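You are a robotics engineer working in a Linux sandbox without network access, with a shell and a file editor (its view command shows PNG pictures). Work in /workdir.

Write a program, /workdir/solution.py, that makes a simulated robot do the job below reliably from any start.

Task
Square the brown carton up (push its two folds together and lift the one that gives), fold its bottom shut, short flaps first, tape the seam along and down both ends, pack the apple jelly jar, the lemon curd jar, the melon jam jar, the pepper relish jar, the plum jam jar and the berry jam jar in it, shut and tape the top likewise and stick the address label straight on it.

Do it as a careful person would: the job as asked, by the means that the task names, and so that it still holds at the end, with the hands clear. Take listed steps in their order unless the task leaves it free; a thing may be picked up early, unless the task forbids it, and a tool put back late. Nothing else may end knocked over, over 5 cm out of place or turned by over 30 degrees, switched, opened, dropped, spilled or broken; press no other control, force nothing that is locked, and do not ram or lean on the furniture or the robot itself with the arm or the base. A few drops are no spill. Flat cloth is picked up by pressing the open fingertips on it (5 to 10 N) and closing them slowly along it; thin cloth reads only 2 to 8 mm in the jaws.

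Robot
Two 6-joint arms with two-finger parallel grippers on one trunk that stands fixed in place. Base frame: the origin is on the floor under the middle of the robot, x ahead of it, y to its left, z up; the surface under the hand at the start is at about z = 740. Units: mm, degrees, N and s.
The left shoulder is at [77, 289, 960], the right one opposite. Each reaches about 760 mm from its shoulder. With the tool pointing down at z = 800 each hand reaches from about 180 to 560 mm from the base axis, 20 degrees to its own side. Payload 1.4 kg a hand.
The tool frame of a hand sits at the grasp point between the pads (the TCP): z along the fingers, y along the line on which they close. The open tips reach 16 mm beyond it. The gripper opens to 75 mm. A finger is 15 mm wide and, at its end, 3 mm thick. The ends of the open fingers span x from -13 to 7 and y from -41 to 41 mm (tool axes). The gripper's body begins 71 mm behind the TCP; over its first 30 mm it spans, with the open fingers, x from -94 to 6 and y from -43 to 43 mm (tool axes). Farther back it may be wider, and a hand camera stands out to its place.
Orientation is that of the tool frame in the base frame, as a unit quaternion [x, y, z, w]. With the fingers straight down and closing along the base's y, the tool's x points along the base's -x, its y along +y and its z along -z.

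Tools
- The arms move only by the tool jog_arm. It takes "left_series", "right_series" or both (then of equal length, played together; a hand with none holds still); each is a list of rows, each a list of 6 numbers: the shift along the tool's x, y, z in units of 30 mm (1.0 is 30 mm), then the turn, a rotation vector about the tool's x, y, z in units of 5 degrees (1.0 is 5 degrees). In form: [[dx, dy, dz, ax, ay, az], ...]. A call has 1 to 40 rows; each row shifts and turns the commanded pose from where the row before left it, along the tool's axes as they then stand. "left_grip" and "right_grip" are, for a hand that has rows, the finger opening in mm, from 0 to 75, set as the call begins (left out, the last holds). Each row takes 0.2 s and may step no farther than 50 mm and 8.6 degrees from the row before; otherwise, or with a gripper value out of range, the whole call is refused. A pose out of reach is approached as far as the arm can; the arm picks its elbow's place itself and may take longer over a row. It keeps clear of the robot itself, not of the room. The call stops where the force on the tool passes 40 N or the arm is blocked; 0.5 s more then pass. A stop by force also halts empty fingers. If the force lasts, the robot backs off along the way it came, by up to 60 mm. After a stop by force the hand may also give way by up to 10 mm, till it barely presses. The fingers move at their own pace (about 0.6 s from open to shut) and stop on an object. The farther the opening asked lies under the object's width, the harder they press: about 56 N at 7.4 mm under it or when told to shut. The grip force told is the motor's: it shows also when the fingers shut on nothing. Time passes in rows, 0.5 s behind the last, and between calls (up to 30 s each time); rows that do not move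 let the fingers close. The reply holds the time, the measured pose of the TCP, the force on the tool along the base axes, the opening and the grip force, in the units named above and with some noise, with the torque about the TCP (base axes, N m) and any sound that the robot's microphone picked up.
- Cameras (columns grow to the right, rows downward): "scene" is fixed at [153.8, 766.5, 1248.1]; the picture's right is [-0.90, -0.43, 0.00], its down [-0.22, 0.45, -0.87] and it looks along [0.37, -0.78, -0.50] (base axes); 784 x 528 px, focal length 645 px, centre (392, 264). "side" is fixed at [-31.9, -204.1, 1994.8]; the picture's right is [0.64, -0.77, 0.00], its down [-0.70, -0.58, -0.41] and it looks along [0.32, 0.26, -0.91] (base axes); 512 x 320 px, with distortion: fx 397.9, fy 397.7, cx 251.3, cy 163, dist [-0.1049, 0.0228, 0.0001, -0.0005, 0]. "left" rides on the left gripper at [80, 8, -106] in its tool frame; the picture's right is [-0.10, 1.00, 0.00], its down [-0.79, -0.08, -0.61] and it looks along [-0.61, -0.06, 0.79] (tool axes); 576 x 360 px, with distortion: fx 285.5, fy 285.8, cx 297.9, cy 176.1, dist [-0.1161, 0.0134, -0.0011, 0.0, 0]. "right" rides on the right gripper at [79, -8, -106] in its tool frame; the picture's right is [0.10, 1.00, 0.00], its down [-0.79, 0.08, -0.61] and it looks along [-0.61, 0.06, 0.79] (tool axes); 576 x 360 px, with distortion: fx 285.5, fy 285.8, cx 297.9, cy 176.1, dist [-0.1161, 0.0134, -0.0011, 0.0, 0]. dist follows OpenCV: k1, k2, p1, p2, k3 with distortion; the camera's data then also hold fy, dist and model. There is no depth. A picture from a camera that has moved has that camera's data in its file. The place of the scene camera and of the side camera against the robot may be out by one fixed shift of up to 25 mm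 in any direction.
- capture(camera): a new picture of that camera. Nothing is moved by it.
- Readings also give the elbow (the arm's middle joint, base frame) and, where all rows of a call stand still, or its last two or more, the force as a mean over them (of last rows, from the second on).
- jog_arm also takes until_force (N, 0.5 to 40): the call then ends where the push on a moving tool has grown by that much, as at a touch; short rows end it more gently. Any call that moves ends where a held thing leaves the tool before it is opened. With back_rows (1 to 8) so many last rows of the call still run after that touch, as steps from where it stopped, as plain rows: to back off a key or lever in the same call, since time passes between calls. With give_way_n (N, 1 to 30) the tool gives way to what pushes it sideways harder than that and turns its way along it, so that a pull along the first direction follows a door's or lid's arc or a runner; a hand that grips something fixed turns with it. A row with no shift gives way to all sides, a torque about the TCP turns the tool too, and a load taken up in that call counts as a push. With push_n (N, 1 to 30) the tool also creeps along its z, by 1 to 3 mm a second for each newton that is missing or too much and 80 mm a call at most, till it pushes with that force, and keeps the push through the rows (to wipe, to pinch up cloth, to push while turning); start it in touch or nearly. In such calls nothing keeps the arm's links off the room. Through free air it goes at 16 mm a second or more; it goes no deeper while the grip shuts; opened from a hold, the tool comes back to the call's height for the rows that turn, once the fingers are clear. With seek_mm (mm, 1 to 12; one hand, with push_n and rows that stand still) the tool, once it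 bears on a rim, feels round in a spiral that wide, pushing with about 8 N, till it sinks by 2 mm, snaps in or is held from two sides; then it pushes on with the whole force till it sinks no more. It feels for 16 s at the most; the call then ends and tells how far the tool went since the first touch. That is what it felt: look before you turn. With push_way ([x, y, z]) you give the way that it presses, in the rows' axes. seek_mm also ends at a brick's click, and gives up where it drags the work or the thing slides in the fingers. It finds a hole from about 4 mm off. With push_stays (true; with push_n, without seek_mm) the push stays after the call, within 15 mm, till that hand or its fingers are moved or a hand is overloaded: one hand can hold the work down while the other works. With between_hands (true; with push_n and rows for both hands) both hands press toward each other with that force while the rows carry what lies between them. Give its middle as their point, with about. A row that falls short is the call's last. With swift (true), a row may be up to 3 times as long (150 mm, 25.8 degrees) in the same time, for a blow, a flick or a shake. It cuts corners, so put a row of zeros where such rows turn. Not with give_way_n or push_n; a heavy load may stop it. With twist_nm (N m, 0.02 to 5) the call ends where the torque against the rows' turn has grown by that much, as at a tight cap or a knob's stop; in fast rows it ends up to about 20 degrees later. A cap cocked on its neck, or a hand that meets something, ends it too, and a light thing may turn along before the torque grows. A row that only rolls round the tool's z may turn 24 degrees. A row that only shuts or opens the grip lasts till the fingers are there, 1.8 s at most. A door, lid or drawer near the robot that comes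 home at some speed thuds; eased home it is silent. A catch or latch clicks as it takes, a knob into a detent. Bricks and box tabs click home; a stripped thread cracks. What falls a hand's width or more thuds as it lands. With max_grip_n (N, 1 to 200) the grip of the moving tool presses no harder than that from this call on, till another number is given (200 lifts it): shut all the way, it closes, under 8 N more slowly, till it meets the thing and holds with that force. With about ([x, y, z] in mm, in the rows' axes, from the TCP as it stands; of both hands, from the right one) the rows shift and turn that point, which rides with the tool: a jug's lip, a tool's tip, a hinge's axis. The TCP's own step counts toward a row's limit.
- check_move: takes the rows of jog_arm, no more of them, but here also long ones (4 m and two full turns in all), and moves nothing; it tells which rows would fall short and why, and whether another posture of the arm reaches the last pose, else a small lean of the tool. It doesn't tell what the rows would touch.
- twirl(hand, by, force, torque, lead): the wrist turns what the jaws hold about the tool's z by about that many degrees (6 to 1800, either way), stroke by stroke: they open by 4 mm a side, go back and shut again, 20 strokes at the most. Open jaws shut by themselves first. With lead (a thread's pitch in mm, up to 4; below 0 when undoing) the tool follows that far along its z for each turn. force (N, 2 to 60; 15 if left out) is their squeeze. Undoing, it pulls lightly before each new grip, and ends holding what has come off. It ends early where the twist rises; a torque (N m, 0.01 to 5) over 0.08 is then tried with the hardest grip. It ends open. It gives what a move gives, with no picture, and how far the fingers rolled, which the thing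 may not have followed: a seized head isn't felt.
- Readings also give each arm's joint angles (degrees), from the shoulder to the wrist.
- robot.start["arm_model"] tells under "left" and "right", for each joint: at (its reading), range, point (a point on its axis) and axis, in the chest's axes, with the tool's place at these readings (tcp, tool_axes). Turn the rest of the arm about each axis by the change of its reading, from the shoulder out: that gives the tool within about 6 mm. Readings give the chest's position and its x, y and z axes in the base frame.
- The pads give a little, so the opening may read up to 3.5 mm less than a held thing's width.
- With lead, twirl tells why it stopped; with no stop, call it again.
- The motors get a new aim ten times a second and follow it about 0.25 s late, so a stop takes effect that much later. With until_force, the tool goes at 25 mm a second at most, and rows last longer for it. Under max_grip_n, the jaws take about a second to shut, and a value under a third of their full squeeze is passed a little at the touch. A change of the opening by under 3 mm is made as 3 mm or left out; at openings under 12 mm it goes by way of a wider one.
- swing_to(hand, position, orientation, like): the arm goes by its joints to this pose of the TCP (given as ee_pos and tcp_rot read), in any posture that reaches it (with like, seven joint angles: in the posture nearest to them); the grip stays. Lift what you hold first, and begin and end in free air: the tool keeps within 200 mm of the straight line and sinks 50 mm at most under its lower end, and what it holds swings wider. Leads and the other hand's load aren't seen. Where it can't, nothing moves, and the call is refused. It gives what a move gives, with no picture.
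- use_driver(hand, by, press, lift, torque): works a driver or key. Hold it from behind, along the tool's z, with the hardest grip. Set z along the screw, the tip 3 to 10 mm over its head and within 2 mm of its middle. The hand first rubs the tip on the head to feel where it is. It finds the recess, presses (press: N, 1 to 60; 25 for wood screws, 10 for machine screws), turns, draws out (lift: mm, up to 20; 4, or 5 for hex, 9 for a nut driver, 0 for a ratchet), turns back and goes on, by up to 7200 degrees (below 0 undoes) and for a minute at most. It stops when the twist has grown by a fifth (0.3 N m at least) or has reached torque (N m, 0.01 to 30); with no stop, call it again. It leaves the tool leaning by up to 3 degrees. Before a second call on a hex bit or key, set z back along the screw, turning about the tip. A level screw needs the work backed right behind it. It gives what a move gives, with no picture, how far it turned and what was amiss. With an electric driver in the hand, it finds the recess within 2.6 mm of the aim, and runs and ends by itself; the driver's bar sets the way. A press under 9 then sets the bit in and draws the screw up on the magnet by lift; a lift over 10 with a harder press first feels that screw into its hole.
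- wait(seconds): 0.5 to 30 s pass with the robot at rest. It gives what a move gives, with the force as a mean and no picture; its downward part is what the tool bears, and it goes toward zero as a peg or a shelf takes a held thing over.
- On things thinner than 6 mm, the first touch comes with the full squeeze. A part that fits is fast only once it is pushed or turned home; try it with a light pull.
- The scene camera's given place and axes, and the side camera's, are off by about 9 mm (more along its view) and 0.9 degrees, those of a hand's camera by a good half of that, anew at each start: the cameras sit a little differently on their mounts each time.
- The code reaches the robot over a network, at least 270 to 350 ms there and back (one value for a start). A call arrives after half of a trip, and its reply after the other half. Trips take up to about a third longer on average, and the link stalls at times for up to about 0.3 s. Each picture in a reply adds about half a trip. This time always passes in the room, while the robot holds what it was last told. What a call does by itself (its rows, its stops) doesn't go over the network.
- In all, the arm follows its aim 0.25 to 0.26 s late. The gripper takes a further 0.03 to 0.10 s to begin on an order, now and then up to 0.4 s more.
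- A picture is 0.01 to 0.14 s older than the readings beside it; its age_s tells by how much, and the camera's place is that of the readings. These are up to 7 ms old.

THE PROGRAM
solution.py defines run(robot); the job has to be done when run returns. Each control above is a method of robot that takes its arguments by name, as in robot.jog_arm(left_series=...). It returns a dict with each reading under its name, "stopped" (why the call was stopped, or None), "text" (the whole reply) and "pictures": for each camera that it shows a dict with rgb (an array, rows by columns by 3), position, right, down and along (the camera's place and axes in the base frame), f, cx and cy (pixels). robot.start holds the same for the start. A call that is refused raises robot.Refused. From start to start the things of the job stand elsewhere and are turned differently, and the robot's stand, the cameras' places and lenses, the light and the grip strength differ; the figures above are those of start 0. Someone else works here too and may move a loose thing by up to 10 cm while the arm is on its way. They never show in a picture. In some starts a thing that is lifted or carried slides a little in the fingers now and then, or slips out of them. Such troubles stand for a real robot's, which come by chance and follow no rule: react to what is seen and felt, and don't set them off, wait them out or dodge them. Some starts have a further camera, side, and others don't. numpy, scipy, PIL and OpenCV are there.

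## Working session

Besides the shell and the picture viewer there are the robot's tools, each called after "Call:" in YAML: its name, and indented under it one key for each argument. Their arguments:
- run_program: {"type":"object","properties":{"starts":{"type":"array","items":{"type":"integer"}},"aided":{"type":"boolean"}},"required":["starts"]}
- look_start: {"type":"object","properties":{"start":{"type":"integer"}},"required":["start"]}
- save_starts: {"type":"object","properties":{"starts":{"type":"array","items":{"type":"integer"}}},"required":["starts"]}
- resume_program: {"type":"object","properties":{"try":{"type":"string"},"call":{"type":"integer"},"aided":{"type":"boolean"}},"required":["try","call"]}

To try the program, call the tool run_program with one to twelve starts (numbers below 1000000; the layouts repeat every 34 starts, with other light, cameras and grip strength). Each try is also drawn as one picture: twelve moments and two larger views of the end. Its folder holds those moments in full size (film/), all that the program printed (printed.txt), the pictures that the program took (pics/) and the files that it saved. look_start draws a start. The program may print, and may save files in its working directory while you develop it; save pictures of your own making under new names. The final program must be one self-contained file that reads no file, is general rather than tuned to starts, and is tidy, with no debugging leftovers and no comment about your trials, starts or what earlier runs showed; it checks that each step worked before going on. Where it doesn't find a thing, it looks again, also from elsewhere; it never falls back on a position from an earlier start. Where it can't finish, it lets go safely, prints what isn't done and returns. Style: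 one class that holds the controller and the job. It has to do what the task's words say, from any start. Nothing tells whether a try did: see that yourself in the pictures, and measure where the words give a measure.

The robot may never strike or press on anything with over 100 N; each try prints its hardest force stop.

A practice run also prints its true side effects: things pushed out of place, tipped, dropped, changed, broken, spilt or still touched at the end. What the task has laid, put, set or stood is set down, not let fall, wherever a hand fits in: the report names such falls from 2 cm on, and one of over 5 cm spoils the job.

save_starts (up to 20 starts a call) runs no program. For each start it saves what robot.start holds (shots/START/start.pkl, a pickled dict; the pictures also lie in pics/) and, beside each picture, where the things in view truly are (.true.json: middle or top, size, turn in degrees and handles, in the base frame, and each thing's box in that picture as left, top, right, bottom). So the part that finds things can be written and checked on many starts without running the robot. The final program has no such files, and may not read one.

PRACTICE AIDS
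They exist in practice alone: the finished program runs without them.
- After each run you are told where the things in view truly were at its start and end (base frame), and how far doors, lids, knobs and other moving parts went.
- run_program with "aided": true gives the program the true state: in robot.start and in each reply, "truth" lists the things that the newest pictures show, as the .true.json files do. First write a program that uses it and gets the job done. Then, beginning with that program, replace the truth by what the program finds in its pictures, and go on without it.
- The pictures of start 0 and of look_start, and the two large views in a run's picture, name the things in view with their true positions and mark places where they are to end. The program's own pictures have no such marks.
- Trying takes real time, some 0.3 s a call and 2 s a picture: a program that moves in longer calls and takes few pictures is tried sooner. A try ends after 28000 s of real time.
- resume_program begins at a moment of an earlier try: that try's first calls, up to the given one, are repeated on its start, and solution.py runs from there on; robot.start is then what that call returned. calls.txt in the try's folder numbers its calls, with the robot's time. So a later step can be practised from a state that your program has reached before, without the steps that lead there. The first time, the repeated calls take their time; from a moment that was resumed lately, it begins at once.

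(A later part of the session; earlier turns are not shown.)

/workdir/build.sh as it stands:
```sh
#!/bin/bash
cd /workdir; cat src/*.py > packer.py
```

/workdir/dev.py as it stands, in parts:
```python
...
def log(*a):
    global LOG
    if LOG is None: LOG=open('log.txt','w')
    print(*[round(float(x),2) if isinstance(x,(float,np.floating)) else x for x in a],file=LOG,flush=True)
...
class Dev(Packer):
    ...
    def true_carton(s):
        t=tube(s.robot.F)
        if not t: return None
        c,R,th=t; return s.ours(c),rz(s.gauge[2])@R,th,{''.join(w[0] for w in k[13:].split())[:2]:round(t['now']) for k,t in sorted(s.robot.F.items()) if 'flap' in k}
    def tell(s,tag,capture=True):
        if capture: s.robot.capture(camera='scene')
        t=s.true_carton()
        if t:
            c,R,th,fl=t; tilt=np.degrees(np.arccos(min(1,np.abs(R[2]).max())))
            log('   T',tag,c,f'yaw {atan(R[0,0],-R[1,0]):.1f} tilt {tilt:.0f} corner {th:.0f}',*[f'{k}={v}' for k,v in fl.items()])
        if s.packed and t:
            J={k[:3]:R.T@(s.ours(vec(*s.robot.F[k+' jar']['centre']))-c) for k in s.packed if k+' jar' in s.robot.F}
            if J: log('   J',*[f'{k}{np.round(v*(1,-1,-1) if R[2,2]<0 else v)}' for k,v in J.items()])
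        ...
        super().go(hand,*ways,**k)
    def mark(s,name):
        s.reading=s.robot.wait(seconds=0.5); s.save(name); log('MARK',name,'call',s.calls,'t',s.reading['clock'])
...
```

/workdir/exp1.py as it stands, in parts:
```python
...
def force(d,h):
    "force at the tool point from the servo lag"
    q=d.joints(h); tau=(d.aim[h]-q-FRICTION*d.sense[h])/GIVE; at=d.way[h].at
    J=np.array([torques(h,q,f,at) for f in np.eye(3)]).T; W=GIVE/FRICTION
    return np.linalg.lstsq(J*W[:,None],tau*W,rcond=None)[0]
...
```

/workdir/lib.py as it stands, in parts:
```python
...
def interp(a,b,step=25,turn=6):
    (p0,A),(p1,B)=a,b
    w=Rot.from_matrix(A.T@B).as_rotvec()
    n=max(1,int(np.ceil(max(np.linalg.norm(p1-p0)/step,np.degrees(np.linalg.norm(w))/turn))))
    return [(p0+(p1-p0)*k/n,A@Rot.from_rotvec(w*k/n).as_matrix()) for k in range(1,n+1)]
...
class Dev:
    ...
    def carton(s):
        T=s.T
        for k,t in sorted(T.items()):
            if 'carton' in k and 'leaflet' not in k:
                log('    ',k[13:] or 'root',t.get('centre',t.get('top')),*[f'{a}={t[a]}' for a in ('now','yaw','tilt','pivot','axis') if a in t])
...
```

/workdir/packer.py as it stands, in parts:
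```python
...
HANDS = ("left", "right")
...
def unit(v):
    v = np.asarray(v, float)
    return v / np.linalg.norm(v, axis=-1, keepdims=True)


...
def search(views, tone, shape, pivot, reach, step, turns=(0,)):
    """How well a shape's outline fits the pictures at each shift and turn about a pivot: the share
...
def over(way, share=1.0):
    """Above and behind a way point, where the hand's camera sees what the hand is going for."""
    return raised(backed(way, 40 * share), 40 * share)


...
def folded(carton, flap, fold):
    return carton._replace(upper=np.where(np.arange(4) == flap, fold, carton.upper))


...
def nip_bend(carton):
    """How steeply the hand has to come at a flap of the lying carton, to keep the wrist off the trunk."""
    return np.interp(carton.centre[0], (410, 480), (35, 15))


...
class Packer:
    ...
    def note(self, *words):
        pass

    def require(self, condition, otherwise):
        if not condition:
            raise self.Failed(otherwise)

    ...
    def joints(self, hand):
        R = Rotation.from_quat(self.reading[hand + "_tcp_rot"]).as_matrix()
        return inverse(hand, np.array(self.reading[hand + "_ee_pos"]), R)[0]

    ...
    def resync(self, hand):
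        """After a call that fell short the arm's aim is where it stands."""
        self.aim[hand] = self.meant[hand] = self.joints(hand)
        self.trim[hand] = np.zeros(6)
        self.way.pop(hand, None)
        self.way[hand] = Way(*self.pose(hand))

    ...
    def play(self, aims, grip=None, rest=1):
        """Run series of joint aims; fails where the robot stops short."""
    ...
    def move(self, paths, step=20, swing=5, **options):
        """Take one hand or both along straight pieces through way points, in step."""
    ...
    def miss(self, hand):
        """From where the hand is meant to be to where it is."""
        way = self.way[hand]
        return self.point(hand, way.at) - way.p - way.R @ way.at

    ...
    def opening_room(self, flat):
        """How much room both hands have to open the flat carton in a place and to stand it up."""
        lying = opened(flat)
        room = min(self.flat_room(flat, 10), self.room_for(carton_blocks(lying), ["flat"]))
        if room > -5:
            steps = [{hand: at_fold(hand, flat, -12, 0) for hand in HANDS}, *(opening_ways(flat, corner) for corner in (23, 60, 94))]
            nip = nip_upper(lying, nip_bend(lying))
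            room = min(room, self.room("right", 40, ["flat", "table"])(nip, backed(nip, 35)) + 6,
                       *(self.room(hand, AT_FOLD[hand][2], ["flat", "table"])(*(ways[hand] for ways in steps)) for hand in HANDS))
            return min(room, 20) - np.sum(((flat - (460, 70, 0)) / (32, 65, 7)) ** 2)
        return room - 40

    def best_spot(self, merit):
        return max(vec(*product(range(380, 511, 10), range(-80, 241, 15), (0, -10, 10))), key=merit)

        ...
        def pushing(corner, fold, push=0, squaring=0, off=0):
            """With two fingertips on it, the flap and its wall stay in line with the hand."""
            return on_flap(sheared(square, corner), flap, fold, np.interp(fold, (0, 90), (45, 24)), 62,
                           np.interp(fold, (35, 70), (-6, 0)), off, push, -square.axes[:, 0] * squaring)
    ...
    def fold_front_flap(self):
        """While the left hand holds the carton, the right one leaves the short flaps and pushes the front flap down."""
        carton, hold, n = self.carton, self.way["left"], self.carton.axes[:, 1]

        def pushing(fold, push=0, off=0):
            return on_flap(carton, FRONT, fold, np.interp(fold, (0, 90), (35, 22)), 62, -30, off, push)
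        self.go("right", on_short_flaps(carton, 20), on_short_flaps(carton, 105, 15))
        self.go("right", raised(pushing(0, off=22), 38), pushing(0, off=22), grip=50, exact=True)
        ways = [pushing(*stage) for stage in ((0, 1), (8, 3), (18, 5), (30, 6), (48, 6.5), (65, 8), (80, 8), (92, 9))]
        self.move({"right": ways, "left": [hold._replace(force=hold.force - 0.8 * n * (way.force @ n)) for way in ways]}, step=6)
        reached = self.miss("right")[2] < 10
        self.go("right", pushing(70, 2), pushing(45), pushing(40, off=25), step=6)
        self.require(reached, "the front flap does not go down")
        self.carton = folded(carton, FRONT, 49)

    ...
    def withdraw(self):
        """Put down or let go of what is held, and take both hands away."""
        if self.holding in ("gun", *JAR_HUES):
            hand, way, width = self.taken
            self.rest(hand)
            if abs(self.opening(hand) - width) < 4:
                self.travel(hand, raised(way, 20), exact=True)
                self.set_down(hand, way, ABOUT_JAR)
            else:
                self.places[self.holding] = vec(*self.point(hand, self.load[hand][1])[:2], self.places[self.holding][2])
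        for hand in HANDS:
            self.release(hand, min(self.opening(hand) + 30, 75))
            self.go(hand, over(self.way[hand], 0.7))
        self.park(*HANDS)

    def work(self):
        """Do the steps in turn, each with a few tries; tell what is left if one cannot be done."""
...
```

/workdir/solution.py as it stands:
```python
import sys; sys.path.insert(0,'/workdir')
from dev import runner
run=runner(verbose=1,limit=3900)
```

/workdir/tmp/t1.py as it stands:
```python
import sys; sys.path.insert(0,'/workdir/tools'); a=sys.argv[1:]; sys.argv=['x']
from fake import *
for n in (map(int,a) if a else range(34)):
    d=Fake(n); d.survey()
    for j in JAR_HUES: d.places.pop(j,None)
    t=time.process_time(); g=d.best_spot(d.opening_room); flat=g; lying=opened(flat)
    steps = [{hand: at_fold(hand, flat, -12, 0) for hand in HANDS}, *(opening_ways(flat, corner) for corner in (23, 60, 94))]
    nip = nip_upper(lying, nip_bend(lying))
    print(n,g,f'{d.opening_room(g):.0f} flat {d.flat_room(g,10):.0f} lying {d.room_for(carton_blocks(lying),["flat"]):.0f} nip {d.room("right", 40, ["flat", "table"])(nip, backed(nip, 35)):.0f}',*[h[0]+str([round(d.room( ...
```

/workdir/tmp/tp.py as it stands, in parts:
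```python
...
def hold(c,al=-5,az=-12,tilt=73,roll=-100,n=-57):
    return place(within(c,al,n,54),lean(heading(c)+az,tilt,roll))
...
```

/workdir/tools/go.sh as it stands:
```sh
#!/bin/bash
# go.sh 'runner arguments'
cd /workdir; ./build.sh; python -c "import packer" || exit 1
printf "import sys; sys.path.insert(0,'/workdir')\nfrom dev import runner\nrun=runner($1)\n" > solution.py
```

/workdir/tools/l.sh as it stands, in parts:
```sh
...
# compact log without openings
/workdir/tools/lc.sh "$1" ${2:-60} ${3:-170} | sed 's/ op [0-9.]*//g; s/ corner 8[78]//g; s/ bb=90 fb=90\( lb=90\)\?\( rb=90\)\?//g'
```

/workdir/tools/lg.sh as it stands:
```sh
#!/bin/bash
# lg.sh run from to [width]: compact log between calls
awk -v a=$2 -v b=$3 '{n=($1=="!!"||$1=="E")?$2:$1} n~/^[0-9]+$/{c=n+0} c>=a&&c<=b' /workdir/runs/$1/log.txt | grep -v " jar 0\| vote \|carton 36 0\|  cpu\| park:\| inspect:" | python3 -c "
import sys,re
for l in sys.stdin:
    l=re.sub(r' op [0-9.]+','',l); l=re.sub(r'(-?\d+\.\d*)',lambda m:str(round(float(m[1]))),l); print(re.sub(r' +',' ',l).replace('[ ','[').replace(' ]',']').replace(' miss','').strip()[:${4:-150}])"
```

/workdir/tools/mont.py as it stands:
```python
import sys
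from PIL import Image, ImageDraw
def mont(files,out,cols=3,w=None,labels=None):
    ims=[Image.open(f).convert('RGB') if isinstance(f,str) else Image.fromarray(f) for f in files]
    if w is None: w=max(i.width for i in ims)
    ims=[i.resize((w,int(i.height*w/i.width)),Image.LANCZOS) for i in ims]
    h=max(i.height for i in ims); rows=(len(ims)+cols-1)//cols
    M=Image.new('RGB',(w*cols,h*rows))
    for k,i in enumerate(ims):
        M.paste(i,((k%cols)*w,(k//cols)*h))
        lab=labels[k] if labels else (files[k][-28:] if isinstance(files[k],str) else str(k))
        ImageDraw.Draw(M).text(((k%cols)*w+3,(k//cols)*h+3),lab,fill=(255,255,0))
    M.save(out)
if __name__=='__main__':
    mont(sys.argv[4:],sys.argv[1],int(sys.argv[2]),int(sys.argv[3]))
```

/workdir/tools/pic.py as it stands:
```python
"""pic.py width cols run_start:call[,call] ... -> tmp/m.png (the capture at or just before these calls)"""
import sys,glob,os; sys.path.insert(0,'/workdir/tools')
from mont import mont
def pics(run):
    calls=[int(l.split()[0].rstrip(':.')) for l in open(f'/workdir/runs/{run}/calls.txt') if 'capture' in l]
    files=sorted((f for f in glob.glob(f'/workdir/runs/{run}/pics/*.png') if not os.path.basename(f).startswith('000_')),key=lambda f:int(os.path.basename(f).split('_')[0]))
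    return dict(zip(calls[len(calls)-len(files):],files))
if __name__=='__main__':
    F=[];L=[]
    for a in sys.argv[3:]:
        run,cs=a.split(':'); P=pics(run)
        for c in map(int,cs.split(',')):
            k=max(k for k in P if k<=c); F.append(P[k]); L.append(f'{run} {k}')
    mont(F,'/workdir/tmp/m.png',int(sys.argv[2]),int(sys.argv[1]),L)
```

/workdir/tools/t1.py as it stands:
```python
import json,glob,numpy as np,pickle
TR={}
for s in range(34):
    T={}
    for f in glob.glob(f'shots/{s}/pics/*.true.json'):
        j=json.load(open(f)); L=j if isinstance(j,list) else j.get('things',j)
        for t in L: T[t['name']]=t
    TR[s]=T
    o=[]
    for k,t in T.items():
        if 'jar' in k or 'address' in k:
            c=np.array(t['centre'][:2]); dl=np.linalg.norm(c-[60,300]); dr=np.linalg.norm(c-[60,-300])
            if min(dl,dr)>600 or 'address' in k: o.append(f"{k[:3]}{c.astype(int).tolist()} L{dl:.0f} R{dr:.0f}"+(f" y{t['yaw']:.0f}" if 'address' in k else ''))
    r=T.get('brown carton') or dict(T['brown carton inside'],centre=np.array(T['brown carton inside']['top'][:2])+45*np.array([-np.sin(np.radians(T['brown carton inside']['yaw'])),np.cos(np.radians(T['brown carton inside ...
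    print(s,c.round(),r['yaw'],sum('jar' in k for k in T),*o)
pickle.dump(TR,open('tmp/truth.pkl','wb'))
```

```bash
cd /workdir; python - <<'E'
import sys; sys.path.insert(0,'tools'); from sub import *
sub('65','(32, 65, 7))','(32, 65, 9))','(0, -10, 10))','(0, -10, -20))')
sub('39','np.interp(carton.centre[0], (410, 480), (35, 15))','np.interp(carton.centre[0], (380, 410, 480), (42, 35, 15))')
sub('40','''                first += int(re.search(r"row (\\d+)", why)[1]) - 1
                self.aim.update({h: self.joints(h) for h in aims})
                return self.play({h: series[h][first:] for h in aims}, grip, 0)
            if why or "out of reach" in self.reading["text"]:
                for h in aims:
                    self.resync(h)''','''                first += int(re.search(r"row (\\d+)", why)[1]) - 1
                rest_of_way = {h: series[h][first:] if h in aims else [self.aim[h]] for h in HANDS}
                self.aim = {h: self.joints(h) for h in HANDS}
                return self.play(rest_of_way, grip, 0)
            if why or "out of reach" in self.reading["text"]:
                for h in HANDS if why else aims:
                    self.resync(h)''')
sub('80','''            self.go(hand, over(self.way[hand], 0.7))
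''','''            self.go(hand, over(self.way[hand], 0.7))
            if np.linalg.norm(self.miss(hand)) > 20:
                self.resync(hand)
''')
E
tools/go.sh "upto=8,strict=True,verbose=2,split=True,limit=3900"; python tmp/t1.py 21 32; grep -n "stop\|Stop" runs/114_start*/log.txt | grep '!!' | cut -c1-200 | head -20
```

```text
21 [410. 145. -20.] 7 flat 15 lying 19 nip 10 l[20, 26, 26, 26] r[18, 20, 26, 26] cpu 4.3
32 [430.  40. -10.] 9 flat 19 lying 25 nip 15 l[11, 20, 26, 12] r[12, 26, 26, 26] cpu 8.4
runs/114_start3/log.txt:478:   !! 380 stopped in row 16 (left hand): the held thing left the tool; the commanded pose is now the measured one []
runs/114_start7/log.txt:295:   !! 253 stopped in row 5 (right hand): the held thing left the tool; the commanded pose is now the measured one []
```

Call:
resume_program:
  try: "114_start2"
  call: 303
  aided: true

```text
start 2: the program ran to its end; ended at 923 s after 83 calls; force stops 0; side effects: parcel back bottom is still touched; picture: runs/115_start2/film.png
truly, at the start (base frame, mm): brown carton middle [463.0, 284.0, 742.0], turned -61.0 degrees; apple jelly jar middle [290.0, -42.0, 761.0], turned -61.0 degrees; brown carton inside top [424.0, 263.0, 818.0], turned -61.0 degrees; lemon curd jar middle [301.0, -149.0, 761.0], turned 42.0 degrees; melon jam jar middle [472.0, -33.0, 761.0], turned -143.0 degrees; pepper relish jar middle [400.0, -125.0, 761.0], turned -93.0 degrees; plum jam jar middle [585.0, 1.0, 761.0], turned -170.0 degrees; berry jam jar middle [480.0, -126.0, 761.0], turned 70.0 degrees; address label middle [600.0, -117.0, 815.0], turned -86.0 degrees; brown carton left bottom flap middle [374.0, 270.0, 748.0], turned to 0.0 degrees (shut 90.0, open 0.0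); brown carton front bottom flap middle [386.0, 241.0, 742.0], turned to 0.0 degrees (shut 90.0, open 0.0); brown carton back bottom flap middle [458.0, 110.0, 751.0], turned to 0.0 degrees (shut 90.0, open 0.0); brown carton right bottom flap middle [476.0, 85.0, 744.0], turned to -0.0 degrees (shut 90.0, open 0.0); brown carton left wall middle [449.0, 310.0, 748.0], turned to 2.0 degrees (shut 90.0, open 0.0); brown carton back wall middle [536.0, 153.0, 751.0], turned to 178.0 degrees (shut 90.0, open 0.0); brown carton left top flap middle [523.0, 351.0, 748.0], turned to 0.0 degrees (shut 90.0, open 0.0)
truly, at the end (base frame, mm): brown carton middle [332.0, -41.0, 866.0], turned -70.0 degrees; apple jelly jar middle [365.0, -488.0, 761.0], turned 19.0 degrees; brown carton inside top [404.0, -15.0, 911.0], turned -70.0 degrees; lemon curd jar middle [450.0, -407.0, 761.0], turned -49.0 degrees; melon jam jar middle [280.0, -488.0, 761.0], turned -143.0 degrees; pepper relish jar middle [282.0, -574.0, 761.0], turned -113.0 degrees; plum jam jar middle [280.0, -401.0, 761.0], turned -103.0 degrees; berry jam jar middle [367.0, -406.0, 761.0], turned 30.0 degrees; address label middle [600.0, -117.0, 815.0], turned -86.0 degrees; brown carton left bottom flap middle [380.0, 47.0, 915.0], turned to 87.1 degrees (shut 90.0, open 0.0); brown carton left wall middle [368.0, 83.0, 866.0], turned to 87.8 degrees (shut 90.0, open 0.0); brown carton right wall middle [442.0, -118.0, 866.0], turned to 87.8 degrees (shut 90.0, open 0.0); brown carton right bottom flap middle [430.0, -82.0, 914.0], turned to 89.0 degrees (shut 90.0, open 0.0); brown carton back bottom flap middle [446.0, -5.0, 934.0], turned to 63.0 degrees (shut 90.0, open 0.0); brown carton right top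 flap middle [441.0, -117.0, 782.0], turned to 1.1 degrees (shut 90.0, open 0.0); brown carton front bottom flap middle [340.0, -38.0, 954.0], turned to 13.8 degrees (shut 90.0, open 0.0)
truly, parts that move: brown carton left bottom flap turns from 90 (shut) to 0 (open) degrees: 0 at the start, 0 to 136.6 on the way, 87.1 at the end; brown carton front bottom flap turns from 90 (shut) to 0 (open) degrees: 0 at the start, -1.1 to 31.3 on the way, 13.8 at the end; brown carton back bottom flap turns from 90 (shut) to 0 (open) degrees: 0 at the start, -11 to 78.9 on the way, 63 at the end; brown carton right bottom flap turns from 90 (shut) to 0 (open) degrees: -0 at the start, -0 to 124.6 on the way, 89 at the end; brown carton left wall turns from 90 (shut) to 0 (open) degrees: 2 at the start, 2 to 103.1 on the way, 87.8 at the end; brown carton back wall turns from 90 (shut) to 0 (open) degrees: 178 at the start, 76.9 to 178 on the way, 92.2 at the end; brown carton left top flap turns from 90 (shut) to 0 (open) degrees: 0 at the start, 0 to 0 on the way, 0 at the end; brown carton front top flap turns from 90 (shut) to 0 (open) degrees: 0 at the start, -0.3 to 1.3 on the way, -0.3 at the end
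```

```bash
cd /workdir; tools/lg.sh 115_start2 303 400 170 | sed 's/tilt 0 //'
```

```text
E 308 track [382 -48 866] yaw 0 corner 87 [64 51 0 2]
T track [380 -45 866] yaw 0 corner 87 bb=0 fb=-1 lb=97 rb=67
309 hold_short_flaps:1835 l [398 62 961] [1 1 2]
310 hold_short_flaps:1835 l [396 60 960] [0 -1 0]
311 hold_short_flaps:1836 l [395 36 935] [0 -1 -2]
312 hold_short_flaps:1836 l [392 29 922] [-2 -1 -6]
T [380 -45 866] yaw 0 corner 87 bb=0 fb=-1 lb=97 lt=0 rb=67
314 hold_short_flaps:1836 l [392 29 915] [-2 1 -8]
T [380 -45 866] yaw 0 corner 87 bb=0 fb=-1 lb=113 lt=0 rb=67
316 hold_short_flaps:1837 r [358 -68 995] [1 -1 -1]
317 hold_short_flaps:1838 r [359 -65 964] [2 -2 -2]
318 hold_short_flaps:1838 r [356 -64 964] [-1 0 -2]
319 hold_short_flaps:1838 r [356 -64 964] [-1 0 -2]
320 hold_short_flaps:1839 r [356 -60 940] [-1 -2 0]
T [380 -46 866] yaw 0 corner 87 bb=0 fb=-1 lb=112 rb=70
322 hold_short_flaps:1839 r [356 -56 927] [0 -4 -2]
T [380 -46 866] yaw 0 corner 87 bb=0 fb=-1 lb=112 rb=84
324 hold_short_flaps:1839 r [356 -56 913] [-1 -7 -6]
T [380 -46 866] yaw 0 corner 87 bb=0 fb=-1 lb=112 rb=97
326 hold_short_flaps:1841 l [395 98 967] [0 0 -1]
327 nip:1796 l [448 80 987] [-2 -1 -2]
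328 nip:1796 l [449 83 989] [-1 1 0]
329 nip:1796 l [453 83 991] [3 1 2]
330 nip:1797 l [453 42 971] [0 0 3]
331 take:1485 l [454 41 969] [1 -1 2]
331 take left carton's flap 2 [1 -1 2]
332 fold_long_flaps:1866 l [454 41 969] [1 -1 2]
T [383 -45 866] yaw 0 corner 87 bb=6 fb=-1 lb=90 rb=98
334 fold_long_flaps:1866 l [444 43 968] [1 1 2]
T [382 -44 866] yaw 0 corner 87 bb=15 fb=-1 lb=90 rb=99
336 fold_long_flaps:1866 l [434 43 964] [0 1 2]
T [382 -44 866] yaw 0 corner 87 bb=27 fb=-1 lb=90 rb=99
338 fold_long_flaps:1866 l [426 43 958] [0 1 2]
T [382 -44 866] yaw 0 corner 87 bb=39 fb=-1 lb=90 rb=99
340 fold_long_flaps:1866 l [419 42 950] [0 1 1]
T [382 -43 866] yaw 0 corner 87 bb=51 fb=-1 lb=90 rb=99
342 fold_long_flaps:1866 l [413 42 942] [0 0 1]
T [382 -43 866] yaw 0 corner 87 bb=63 fb=-1 lb=90 rb=99
344 fold_long_flaps:1866 l [410 42 932] [0 0 1]
T [382 -44 866] yaw 0 corner 87 bb=75 fb=-1 lb=91 rb=99
346 fold_front_flap:1849 r [359 -51 936] [2 -2 0]
T [382 -44 866] yaw 0 corner 87 bb=75 fb=-1 lb=88 rb=89
348 fold_front_flap:1849 r [356 -63 1020] [-1 0 0]
T [382 -43 866] yaw 0 corner 87 bb=75 fb=-1 lb=88 lt=0 rb=89
350 fold_front_flap:1850 r [272 -13 1015] [-1 2 -3]
T [382 -44 866] yaw 0 corner 87 bb=75 fb=-1 lb=88 lt=0 rb=89
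352 fold_front_flap:1850 r [274 -13 979] [0 1 -1]
T [382 -44 866] yaw 0 corner 87 bb=75 fb=-1 lb=88 lt=0 rb=89
354 fold_front_flap:1850 r [274 -14 979] [0 1 -1]
T [382 -44 866] yaw 0 corner 87 bb=75 fb=-1 lb=88 lt=0 rb=89
356 fold_front_flap:1852 r [324 -16 923] [-43 -2 -2] l [423 46 930] [13 4 -1]
T [405 -40 866] yaw 5 corner 87 bb=76 fb=31 lb=88 lt=0 rb=89
358 fold_front_flap:1854 r [327 -20 931] [-33 -5 -17]
T [408 -40 869] yaw 6 tilt 3 corner 87 bb=79 fb=25 lb=88 lt=0 rb=89
360 fold_front_flap:1854 r [332 -22 964] [-10 -8 -5]
T [406 -40 866] yaw 5 corner 87 bb=76 fb=17 lb=88 lt=0 rb=89
362 fold_front_flap:1854 r [316 -19 982] [-3 -4 -6]
T [401 -41 866] yaw 4 corner 87 bb=76 fb=14 lb=88 lt=0 rb=89
364 fold_long_flaps:1871 r [365 -134 985] [0 0 -2]
T [401 -42 866] yaw 4 corner 87 bb=76 fb=14 lb=88 rb=89
366 fold_long_flaps:1871 r [363 -133 990] [-2 0 3]
T [401 -42 866] yaw 4 corner 87 bb=76 fb=14 lb=88 rb=89
368 fold_long_flaps:1871 r [366 -132 989] [1 1 3]
T [401 -42 866] yaw 4 corner 87 bb=76 fb=14 lb=88 rb=89
370 fold_long_flaps:1872 r [360 -132 960] [-7 1 3]
T [401 -42 866] yaw 4 corner 87 bb=76 fb=15 lb=88 rb=89
372 fold_long_flaps:1872 r [360 -132 948] [-12 1 -1]
T [402 -42 866] yaw 4 corner 87 bb=76 fb=17 lb=88 rb=89
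374 fold_long_flaps:1872 r [359 -136 932] [-17 -3 -10]
T [404 -42 866] yaw 5 corner 87 bb=76 fb=15 lb=88 rb=89
376 fold_long_flaps:1872 r [359 -138 928] [-20 -5 -7]
T [404 -42 866] yaw 5 corner 87 bb=76 fb=14 lb=88 rb=89
378 fold_long_flaps:1873 l [423 46 930] [13 4 -1]
T [404 -42 866] yaw 5 corner 87 bb=76 fb=14 lb=88 rb=89
380 release:1492 l [420 44 933] [10 2 2]
381 fold_long_flaps:1875 l [391 86 942] [4 0 5]
382 fold_long_flaps:1876 r [374 -154 895] [-7 -21 -33]
T [406 -19 866] yaw 20 corner 88 bb=63 fb=14 lb=87 rb=89
384 fold_long_flaps:1876 r [366 -159 880] [-16 -26 -40]
T [406 -19 866] yaw 20 corner 88 bb=63 fb=14 lb=87 rb=89
385 TROUBLE fold the bottom's long flaps the long flaps do not go down
at ['fold_long_flaps:1878', 'require:961']
T trouble [406 -19 866] yaw 20 corner 88 bb=63 fb=14 lb=87 rb=89
```

```bash
cd /workdir; python tools/pic.py 1500 2 115_start2:355,357 >/dev/null; python - <<'E'
import json,sys
sys.path.insert(0,'/workdir/tools')
from pic import pics
P=pics('115_start2'); print(P[355],P[357])
from PIL import Image
ims=[Image.open(P[k]) for k in (355,357)]
print(ims[0].size)
E
```

```text
/workdir/runs/115_start2/pics/403_scene.png /workdir/runs/115_start2/pics/405_scene.png
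(784, 528)
```

View /workdir/tmp/m.png

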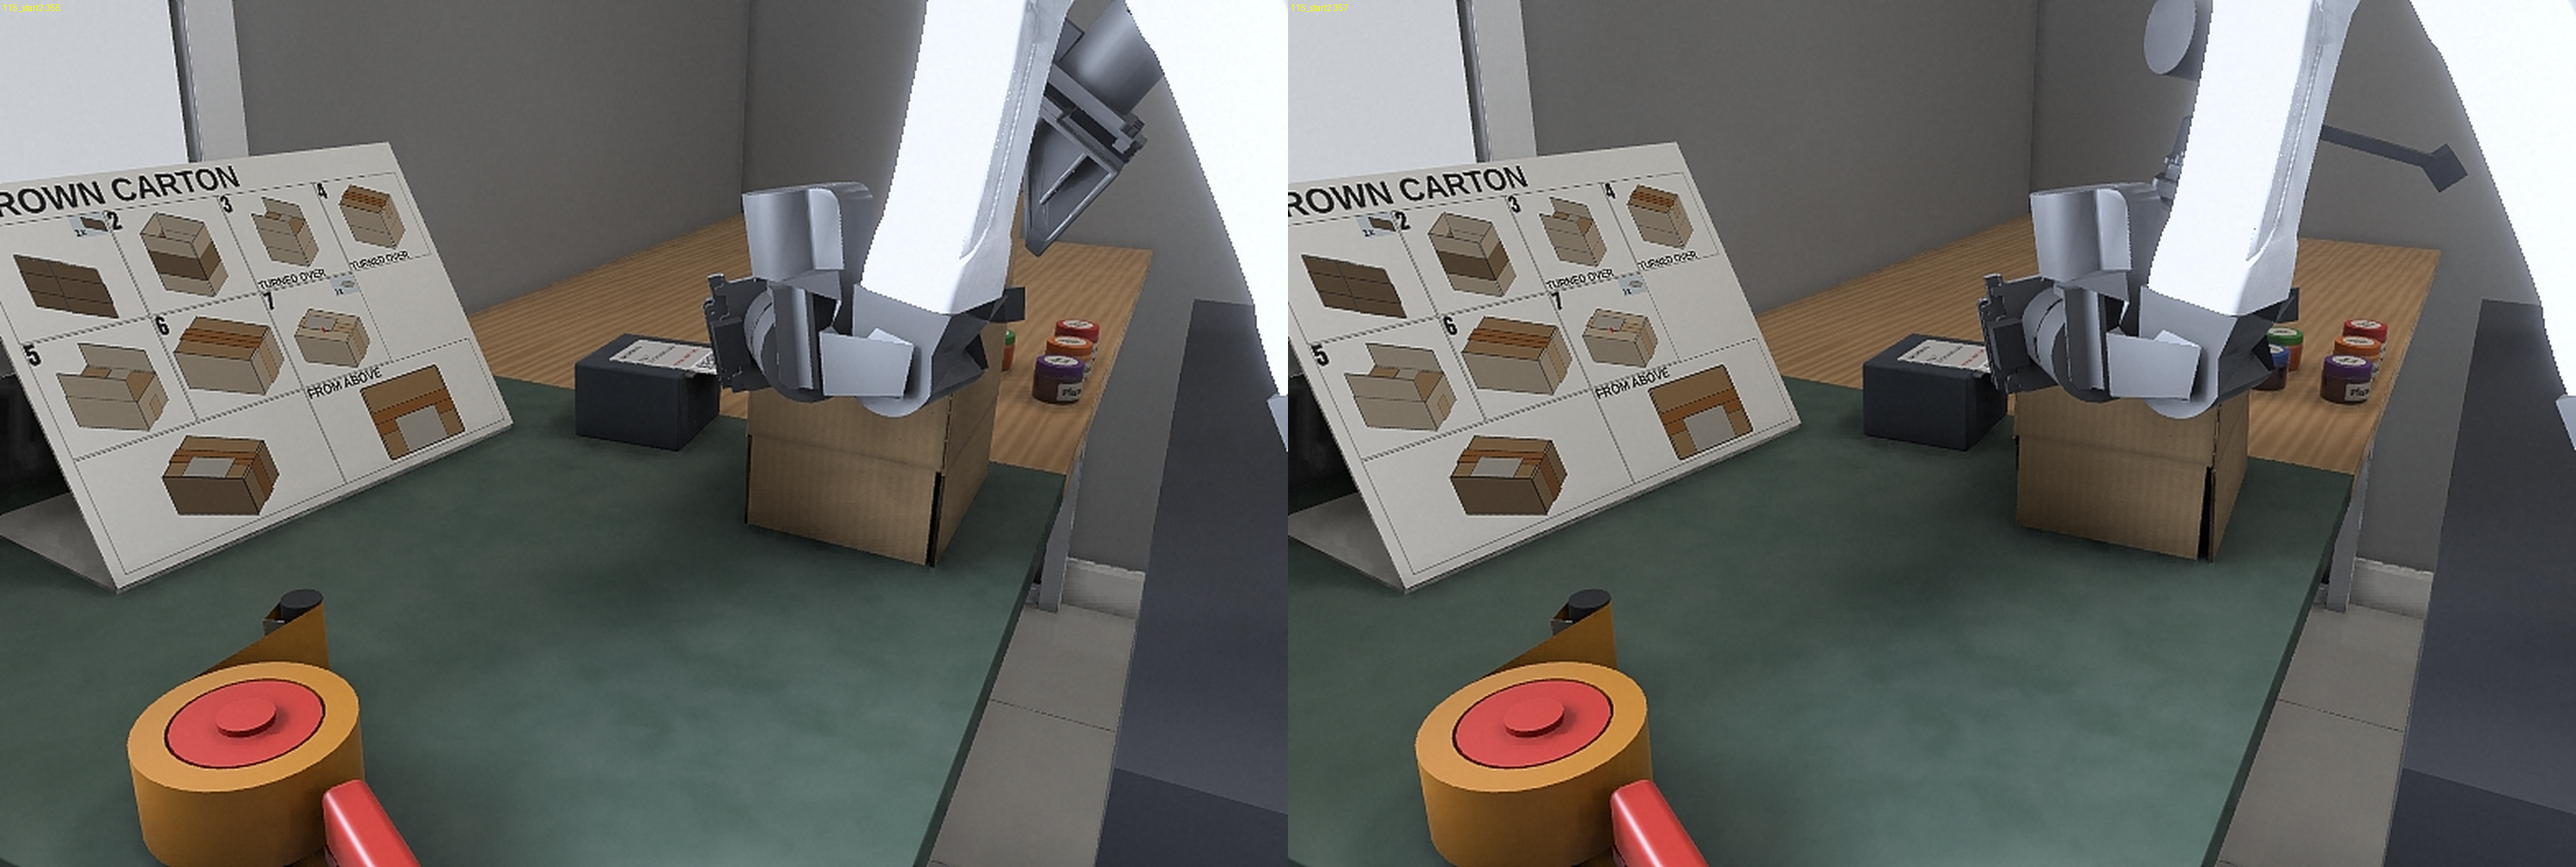

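```bash
cd /workdir; python - <<'E'
import sys; sys.path.insert(0,'tools'); from sub import *
sub('dev.py','''    def mark(s,name):''','''    def move(s,paths,**k):
        n=max(map(len,paths.values()))
        if s.options.get('split')==2 and len(paths)>1 and n>1 and any(w.force.any() for p in paths.values() for w in p):
            for i in range(n):
                super().move({h:[p[min(i,len(p)-1)]] for h,p in paths.items()},**k)
                if s.options.get('hands'): [s.robot.capture(camera=h) for h in HANDS]
        else: super().move(paths,**k)
    def mark(s,name):''',"[:2]:round(t['now']) for","[:2]:round(t['now'],1) for","corner {th:.0f}',*[f'{k}={v}'","corner {th:.1f}',*[f'{k}={v}'")
E
cat > tools/lg.sh <<'E'
#!/bin/bash
# lg.sh run from to [width]: compact log between calls (T lines keep decimals if DEC=1)
awk -v a=$2 -v b=$3 '{n=($1=="!!"||$1=="E")?$2:$1} n~/^[0-9]+$/{c=n+0} c>=a&&c<=b' /workdir/runs/$1/log.txt | grep -v " jar 0\| vote \|carton 36 0\|  cpu\| park:\| inspect:" | python3 -c "
import sys,re,os
for l in sys.stdin:
    l=re.sub(r' op [0-9.]+','',l).replace('tilt 0 ','')
    if not (os.environ.get('DEC') and l.strip().startswith('T')): l=re.sub(r'(-?\d+\.\d*)',lambda m:str(round(float(m[1]))),l)
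    print(re.sub(r' +',' ',l).replace('[ ','[').replace(' ]',']').replace(' miss','').strip()[:${4:-150}])"
E
tools/go.sh "upto=8,strict=True,verbose=2,since=335,split=2,hands=True,limit=3900"
```

```text
(no output)
```

Call:
resume_program:
  try: "114_start2"
  call: 303
  aided: true

```text
start 2: the program ran to its end; ended at 935 s after 99 calls; force stops 0; side effects: parcel is still touched; parcel right bottom is still touched; picture: runs/116_start2/film.png
truly, at the start (base frame, mm): brown carton middle [463.0, 284.0, 742.0], turned -61.0 degrees; apple jelly jar middle [290.0, -42.0, 761.0], turned -61.0 degrees; brown carton inside top [424.0, 263.0, 818.0], turned -61.0 degrees; lemon curd jar middle [301.0, -149.0, 761.0], turned 42.0 degrees; melon jam jar middle [472.0, -33.0, 761.0], turned -143.0 degrees; pepper relish jar middle [400.0, -125.0, 761.0], turned -93.0 degrees; plum jam jar middle [585.0, 1.0, 761.0], turned -170.0 degrees; berry jam jar middle [480.0, -126.0, 761.0], turned 70.0 degrees; address label middle [600.0, -117.0, 815.0], turned -86.0 degrees; brown carton left bottom flap middle [374.0, 270.0, 748.0], turned to 0.0 degrees (shut 90.0, open 0.0); brown carton front bottom flap middle [386.0, 241.0, 742.0], turned to 0.0 degrees (shut 90.0, open 0.0); brown carton back bottom flap middle [458.0, 110.0, 751.0], turned to 0.0 degrees (shut 90.0, open 0.0); brown carton right bottom flap middle [476.0, 85.0, 744.0], turned to -0.0 degrees (shut 90.0, open 0.0); brown carton left wall middle [449.0, 310.0, 748.0], turned to 2.0 degrees (shut 90.0, open 0.0); brown carton back wall middle [536.0, 153.0, 751.0], turned to 178.0 degrees (shut 90.0, open 0.0); brown carton left top flap middle [523.0, 351.0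, 748.0], turned to 0.0 degrees (shut 90.0, open 0.0)
truly, at the end (base frame, mm): brown carton middle [343.0, -41.0, 866.0], turned -81.0 degrees; apple jelly jar middle [365.0, -488.0, 761.0], turned 19.0 degrees; brown carton inside top [419.0, -29.0, 910.0], turned -81.0 degrees; lemon curd jar middle [450.0, -407.0, 761.0], turned -49.0 degrees; melon jam jar middle [280.0, -488.0, 761.0], turned -143.0 degrees; pepper relish jar middle [282.0, -574.0, 761.0], turned -113.0 degrees; plum jam jar middle [280.0, -401.0, 761.0], turned -103.0 degrees; address label middle [600.0, -117.0, 815.0], turned -86.0 degrees; brown carton left bottom flap middle [408.0, 36.0, 914.0], turned to 87.2 degrees (shut 90.0, open 0.0); brown carton right bottom flap middle [431.0, -100.0, 913.0], turned to 88.5 degrees (shut 90.0, open 0.0); brown carton left wall middle [404.0, 74.0, 865.0], turned to 87.7 degrees (shut 90.0, open 0.0); brown carton right wall middle [435.0, -138.0, 865.0], turned to 87.7 degrees (shut 90.0, open 0.0); brown carton front bottom flap middle [353.0, -39.0, 953.0], turned to 14.4 degrees (shut 90.0, open 0.0); brown carton back bottom flap middle [469.0, -27.0, 943.0], turned to 44.7 degrees (shut 90.0, open 0.0); brown carton right top flap middle [435.0, -137.0, 780.0], turned to 1.1 degrees (shut 90.0, open 0.0); brown carton left top flap middle [403.0, 74.0, 780.0], turned to 0.0 degrees (shut 90.0, open 0.0)
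truly, parts that move: brown carton left bottom flap turns from 90 (shut) to 0 (open) degrees: 0 at the start, 0 to 113.1 on the way, 87.2 at the end; brown carton front bottom flap turns from 90 (shut) to 0 (open) degrees: 0 at the start, -0.6 to 31.1 on the way, 14.4 at the end; brown carton back bottom flap turns from 90 (shut) to 0 (open) degrees: 0 at the start, 0 to 78.2 on the way, 44.7 at the end; brown carton right bottom flap turns from 90 (shut) to 0 (open) degrees: -0 at the start, -0 to 98.1 on the way, 88.5 at the end; brown carton left wall turns from 90 (shut) to 0 (open) degrees: 2 at the start, 2 to 87.8 on the way, 87.7 at the end; brown carton back wall turns from 90 (shut) to 0 (open) degrees: 178 at the start, 92.2 to 178 on the way, 92.3 at the end; brown carton left top flap turns from 90 (shut) to 0 (open) degrees: 0 at the start, 0 to 0 on the way, 0 at the end; brown carton right wall turns from 90 (shut) to 0 (open) degrees: 87.4 at the start, 87.4 to 87.7 on the way, 87.7 at the end
```

```bash
cd /workdir; DEC=1 tools/lg.sh 116_start2 340 385 170 | sed 's/lt=[-0-9.]* //'
```

```text
341 fold_front_flap:1850 r [275 -14 980] [1 1 0]
T [382.2 -44.8 865.9] yaw -0.1 corner 87.4 bb=75.3 fb=-0.6 lb=88.4 rb=91.8
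343 fold_front_flap:1850 r [274 -14 980] [1 0 0]
T [382.2 -44.8 865.9] yaw -0.1 corner 87.4 bb=75.4 fb=-0.6 lb=88.4 rb=91.7
345 fold_front_flap:1852 r [299 -14 983] [3 1 3] l [407 41 932] [-3 -1 1]
T [382.2 -44.8 865.9] yaw -0.1 corner 87.4 bb=75.5 fb=-0.0 lb=88.3 rb=91.7
349 fold_front_flap:1852 r [306 -16 983] [2 -1 2] l [407 40 932] [-3 -2 1]
T [382.8 -44.9 866.1] yaw 0.1 corner 87.4 bb=75.7 bt=1.2 fb=6.2 lb=88.2 rb=90.9
353 fold_front_flap:1852 r [314 -15 981] [-1 -1 1] l [408 40 932] [-2 -2 1]
T [383.9 -45.3 866.3] yaw 0.3 corner 87.4 bb=75.8 bt=1.7 fb=12.4 lb=88.2 rb=90.8
357 fold_front_flap:1852 r [318 -18 972] [-10 -4 -4] l [410 41 932] [0 -1 1]
T [387.3 -44.9 865.9] yaw 1.0 corner 87.4 bb=76.0 fb=15.1 lb=88.2 rb=90.6
361 fold_front_flap:1852 r [321 -21 956] [-23 -7 -10] l [414 42 932] [4 0 1]
T [393.4 -44.1 865.9] yaw 2.6 corner 87.4 bb=76.3 fb=17.5 lb=88.2 rb=90.2
365 fold_front_flap:1852 r [325 -20 941] [-32 -6 -11] l [418 44 931] [8 2 0]
T [400.5 -42.1 865.5] yaw 4.0 tilt 1 corner 87.4 bb=76.4 fb=22.5 lb=88.2 rb=89.5
369 fold_front_flap:1852 r [326 -17 931] [-38 -3 -7] l [420 45 931] [11 3 0]
T [404.2 -41.1 865.8] yaw 4.8 corner 87.4 bb=76.5 fb=26.9 lb=88.2 rb=89.4
373 fold_front_flap:1852 r [325 -16 923] [-42 -2 -2] l [421 46 931] [12 4 0]
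T [406.7 -40.5 865.7] yaw 5.1 corner 87.4 bb=76.5 fb=31.0 lb=88.3 rb=89.3
377 fold_front_flap:1854 r [331 -21 935] [-29 -7 -12]
T [409.2 -40.2 868.1] yaw 5.9 tilt 2 corner 87.4 bb=78.1 fb=22.8 lb=88.5 rb=89.4
379 fold_front_flap:1854 r [334 -20 965] [-8 -6 -3]
T [406.6 -40.8 865.9] yaw 4.9 corner 87.4 bb=76.3 fb=16.8 lb=88.2 rb=89.3
381 fold_front_flap:1854 r [317 -17 984] [-1 -2 -3]
T [403.4 -41.4 865.9] yaw 4.2 corner 87.4 bb=76.2 fb=14.7 lb=88.2 rb=89.3
383 fold_long_flaps:1871 r [364 -134 986] [0 -1 0]
T [403. -41.4 865.9] yaw 4.0 corner 87.4 bb=76.2 fb=14.7 lb=88.2 rb=89.3
385 fold_long_flaps:1872 r [362 -133 959] [-5 0 3]
T [403. -41.4 865.9] yaw 4.0 corner 87.4 bb=76.2 fb=15.2 lb=88.2 rb=89.3
```

```bash
cd /workdir; python tools/pic.py 700 2 116_start2:351,352,363,364 >/dev/null
```

```text
(no output)
```

View /workdir/tmp/m.png

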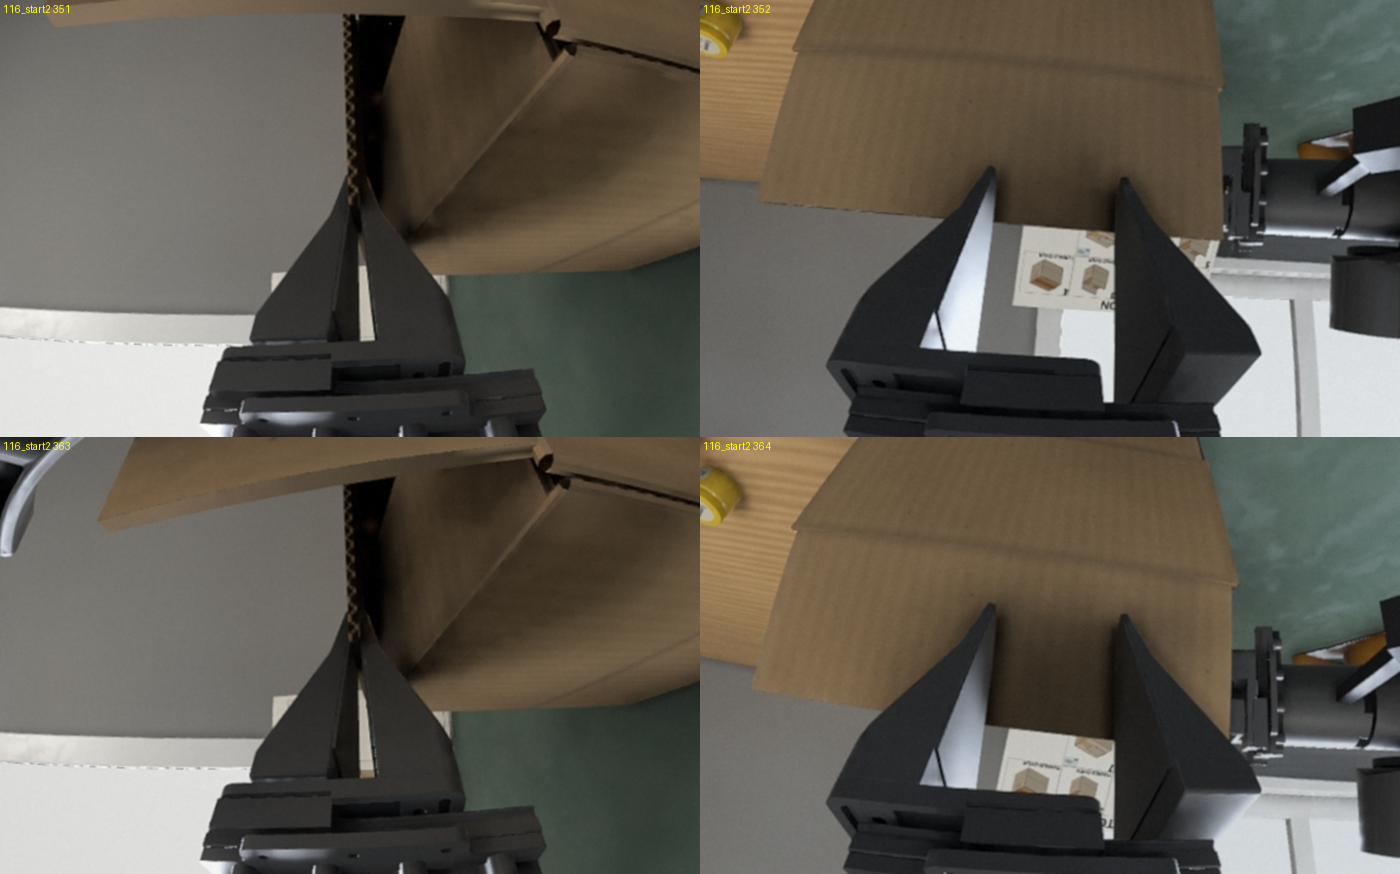

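```bash
cd /workdir; grep -A1 "fold_front_flap" runs/102_start0/log.txt runs/103_start0/log.txt -h | grep -v "^--" | sed 's/  */ /g; s/op [0-9.]*//g; s/tilt 0 //' | cut -c1-150 | head -44; for r in 114_start26 110_start0; do grep -h "fold_front_flap.* l \[" runs/$r/log.txt | sed 's/  */ /g'; done
```

```text
 395 fold_front_flap:1744 r [375.9 -28.8 933.5] miss [ 0.7 0.7 -2.5] 
 T [398.5 -27.7 866. ] yaw 1.7 corner 87 bb=74 fb=0 lb=98 rb=97
 397 fold_front_flap:1744 r [ 375.2 -45.4 1024.1] miss [-0.2 -0.9 3.1] 
 T [398.4 -27.5 865.9] yaw 1.8 corner 87 bb=74 fb=0 lb=97 lt=0 rb=97
 399 fold_front_flap:1745 r [ 290.1 6.2 1017.3] miss [-1.7 3. -0.7] 
 T [398.2 -27.6 865.9] yaw 2.0 corner 87 bb=74 fb=0 lb=97 lt=0 rb=97
 401 fold_front_flap:1745 r [291.1 6. 980.1] miss [-0.7 2.8 0.1] 
 T [398.2 -27.6 866. ] yaw 2.0 corner 87 bb=74 fb=0 lb=97 lt=0 rb=97
 403 fold_front_flap:1745 r [290.3 3.3 979.6] miss [-1.5 0.1 -0.4] 
 T [398.2 -27.6 866. ] yaw 2.0 corner 87 bb=74 fb=0 lb=97 lt=0 rb=96
 405 fold_front_flap:1745 r [292.7 3.5 980.5] miss [0.9 0.3 0.5] 
 T [398.2 -27.6 865.9] yaw 2.0 corner 87 bb=74 fb=0 lb=97 lt=0 rb=96
 407 fold_front_flap:1747 r [378.7 5. 940.6] miss [-6.3 0.5 15.8]  l [422.6 64.2 929.8] miss [-5.1 3. -1.1] 
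 T [398.5 -27.5 865.9] yaw 2.1 corner 88 bb=75 fb=74 lb=89 lt=0 rb=89
 409 fold_front_flap:1749 r [375.6 3.6 941.7] miss [-2.3 -0.8 -6. ] 
 T [398.8 -27.6 865.9] yaw 2.3 corner 88 bb=75 fb=72 lb=89 lt=0 rb=89
 411 fold_front_flap:1749 r [357.9 3.4 967.1] miss [-2.4 -0.8 -1.1] 
 T [398.8 -27.6 865.9] yaw 2.4 corner 88 bb=75 fb=43 lb=88 lt=0 rb=89
 413 fold_front_flap:1749 r [335.5 1.4 983.8] miss [-1.1 -2.4 -3.5] 
 T [398.7 -27.5 865.9] yaw 2.3 corner 88 bb=75 fb=40 lb=88 lt=0 rb=89
 at ['fold_long_flaps:1765', 'fold_front_flap:1750', 'require:924']
 T trouble [398.7 -27.5 865.9] yaw 2.3 corner 88 bb=75 fb=39 lb=88 lt=0 rb=89
 342 fold_front_flap:1838 r [376.5 -14.5 928.7] miss [-9.9 -1.9 3.9] op 49.9 l [427.6 43.2 931.9] miss [-0.4 -1.2 1. ] op 2.6
 837 fold_front_flap:1832 r [398.8 52.5 852.9] miss [-4.8 2.2 1.1] op 50.2 l [445.3 110.4 857.5] miss [-4.2 0.1 -0.4] op 2.6
```

```bash
cd /workdir; for r in 114_start2 114_start3 114_start26; do echo $r; grep -h "fold_short_flap:180[358]\|hold_short_flaps:1825\|fold_long_flaps:18[56][28]\|square_up" runs/$r/log.txt | grep -v "^ *at" | sed 's/  */ /g; s/op [0-9.]*//g; s/\[[^]]*\] miss//g; s/fold_//' | cut -c1-100 | tail -14; done
```

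```text
114_start2
 216 square_up:1731 l  [-0.9 1.5 2.5]  r  [-1.5 -1.4 3.2] 
 217 square_up:1731 l  [-1.2 1.5 0.1]  r  [-1.8 -2.2 -0.1] 
 218 square_up:1734 l  [-0.7 1.2 -0.1]  r  [-2.1 -2.6 -0.1] 
 223 square_up:1756 r  [ -3.7 -2.4 -10. ]  l  [-1.9 -0.4 -4.8] 
 276 short_flap:1803 r  [-5.2 -4.6 -3.3] 
 277 short_flap:1805 r  [-0.2 0. -2.2] 
 278 short_flap:1808 r  [2.4 1.6 0.5] 
 296 short_flap:1803 l  [-9.4 7.2 0.5] 
 297 short_flap:1805 l  [-7.3 10.4 -4.2] 
 298 short_flap:1808 l  [-1.9 3.7 -3.9] 
 317 hold_short_flaps:1825 r  [ 0.6 -6.4 -4.8] 
 322 long_flaps:1852 l  [-1.4 -0.8 1.5] 
 328 long_flaps:1858 r  [-18.7 -6.5 -7.8] 
 332 long_flaps:1862 r  [-17. -29.5 -41.3] 
114_start3
 246 square_up:1734 l  [-3.9 -1.6 -0.7]  r  [-4.4 -5.1 -0. ] 
 252 square_up:1756 r  [ 0.1 -4. -8.3]  l  [-3.5 -1.8 -5.1] 
 304 short_flap:1803 r  [-7.4 -3.2 -3.7] 
 305 short_flap:1805 r  [-4.1 -0.3 -3.8] 
 306 short_flap:1808 r  [ 1.4 -1.4 0.4] 
 328 short_flap:1803 l  [-7. 2.3 1.8] 
 329 short_flap:1805 l  [-4.8 5.2 -4.2] 
 330 short_flap:1808 l  [ 2.1 2.9 -2.2] 
 350 hold_short_flaps:1825 r  [-1.4 -5.9 -7. ] 
 355 long_flaps:1852 l  [-2.3 0.7 -0.1] 
 364 long_flaps:1858 r  [11.7 -0.7 3.1] 
 368 long_flaps:1862 r  [11.8 -0.4 8.8] 
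 399 long_flaps:1852 l  [-0.6 0.9 -0.2] 
 416 long_flaps:1852 l  [-0.2 -0.1 -0.6] 
114_start26
 236 square_up:1731 l  [-4.5 -1.1 2.3]  r  [-5.3 -1.7 3.4] 
 237 square_up:1731 l  [-4.5 -0.8 0.4]  r  [-5.3 -2. 0. ] 
 238 square_up:1734 l  [-4.3 -0.9 0.8]  r  [-5.3 -2.6 0.1] 
 244 square_up:1756 r  [ 0.7 -1. -7.8]  l  [-2. -2.7 -7.1] 
 296 short_flap:1803 r  [-4.3 -2.5 -0.9] 
 297 short_flap:1805 r  [-2.7 -0.1 -4.4] 
 298 short_flap:1808 r  [-1. 1.5 -2.4] 
 313 short_flap:1803 l  [-7.9 2.5 4.4] 
 314 short_flap:1805 l  [-6.2 3.8 -0.6] 
 315 short_flap:1808 l  [-1. 3.7 -1. ] 
 332 hold_short_flaps:1825 r  [-1.5 -6.3 -5.3] 
 339 long_flaps:1852 l  [-4. -2. 2.7] 
 347 long_flaps:1858 r  [-7.8 0.4 7.8] 
 351 long_flaps:1862 r  [1.4 3.9 9.5] 
```

```bash
cd /workdir; python - <<'E'
import sys; sys.path.insert(0,'tools'); from sub import *
cut('70','        ways = [pushing(*stage) for stage in ((0, 1), (8, 3)','        self.carton = folded(carton, FRONT, 49)','''        fold, push = 0, 3.0
        for _ in range(16):
            aim = min(fold + 12, 92)
            way = pushing(aim, push)
            self.move({"right": [way], "left": [hold._replace(force=hold.force - 0.9 * n * (way.force @ n))]}, step=6)
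            lag = (self.miss("left") * (1, 1, 0) - self.miss("right")) @ unit(way.force)
            fold, push = aim - lag, np.clip(push + lag / 4 + 0.3, 3, 13)
            self.note("front", aim, lag, push)
            if fold > 84:
                break
        self.move({"right": [pushing(0.8 * fold, 2), pushing(fold / 2), pushing(fold / 2 - 5, off=25)], "left": [hold]}, step=6)
        self.require(fold > 74, "the front flap does not go down")
''')
E
tools/go.sh "upto=8,strict=True,verbose=2,since=330,split=False,limit=3900"
```

```text
(no output)
```

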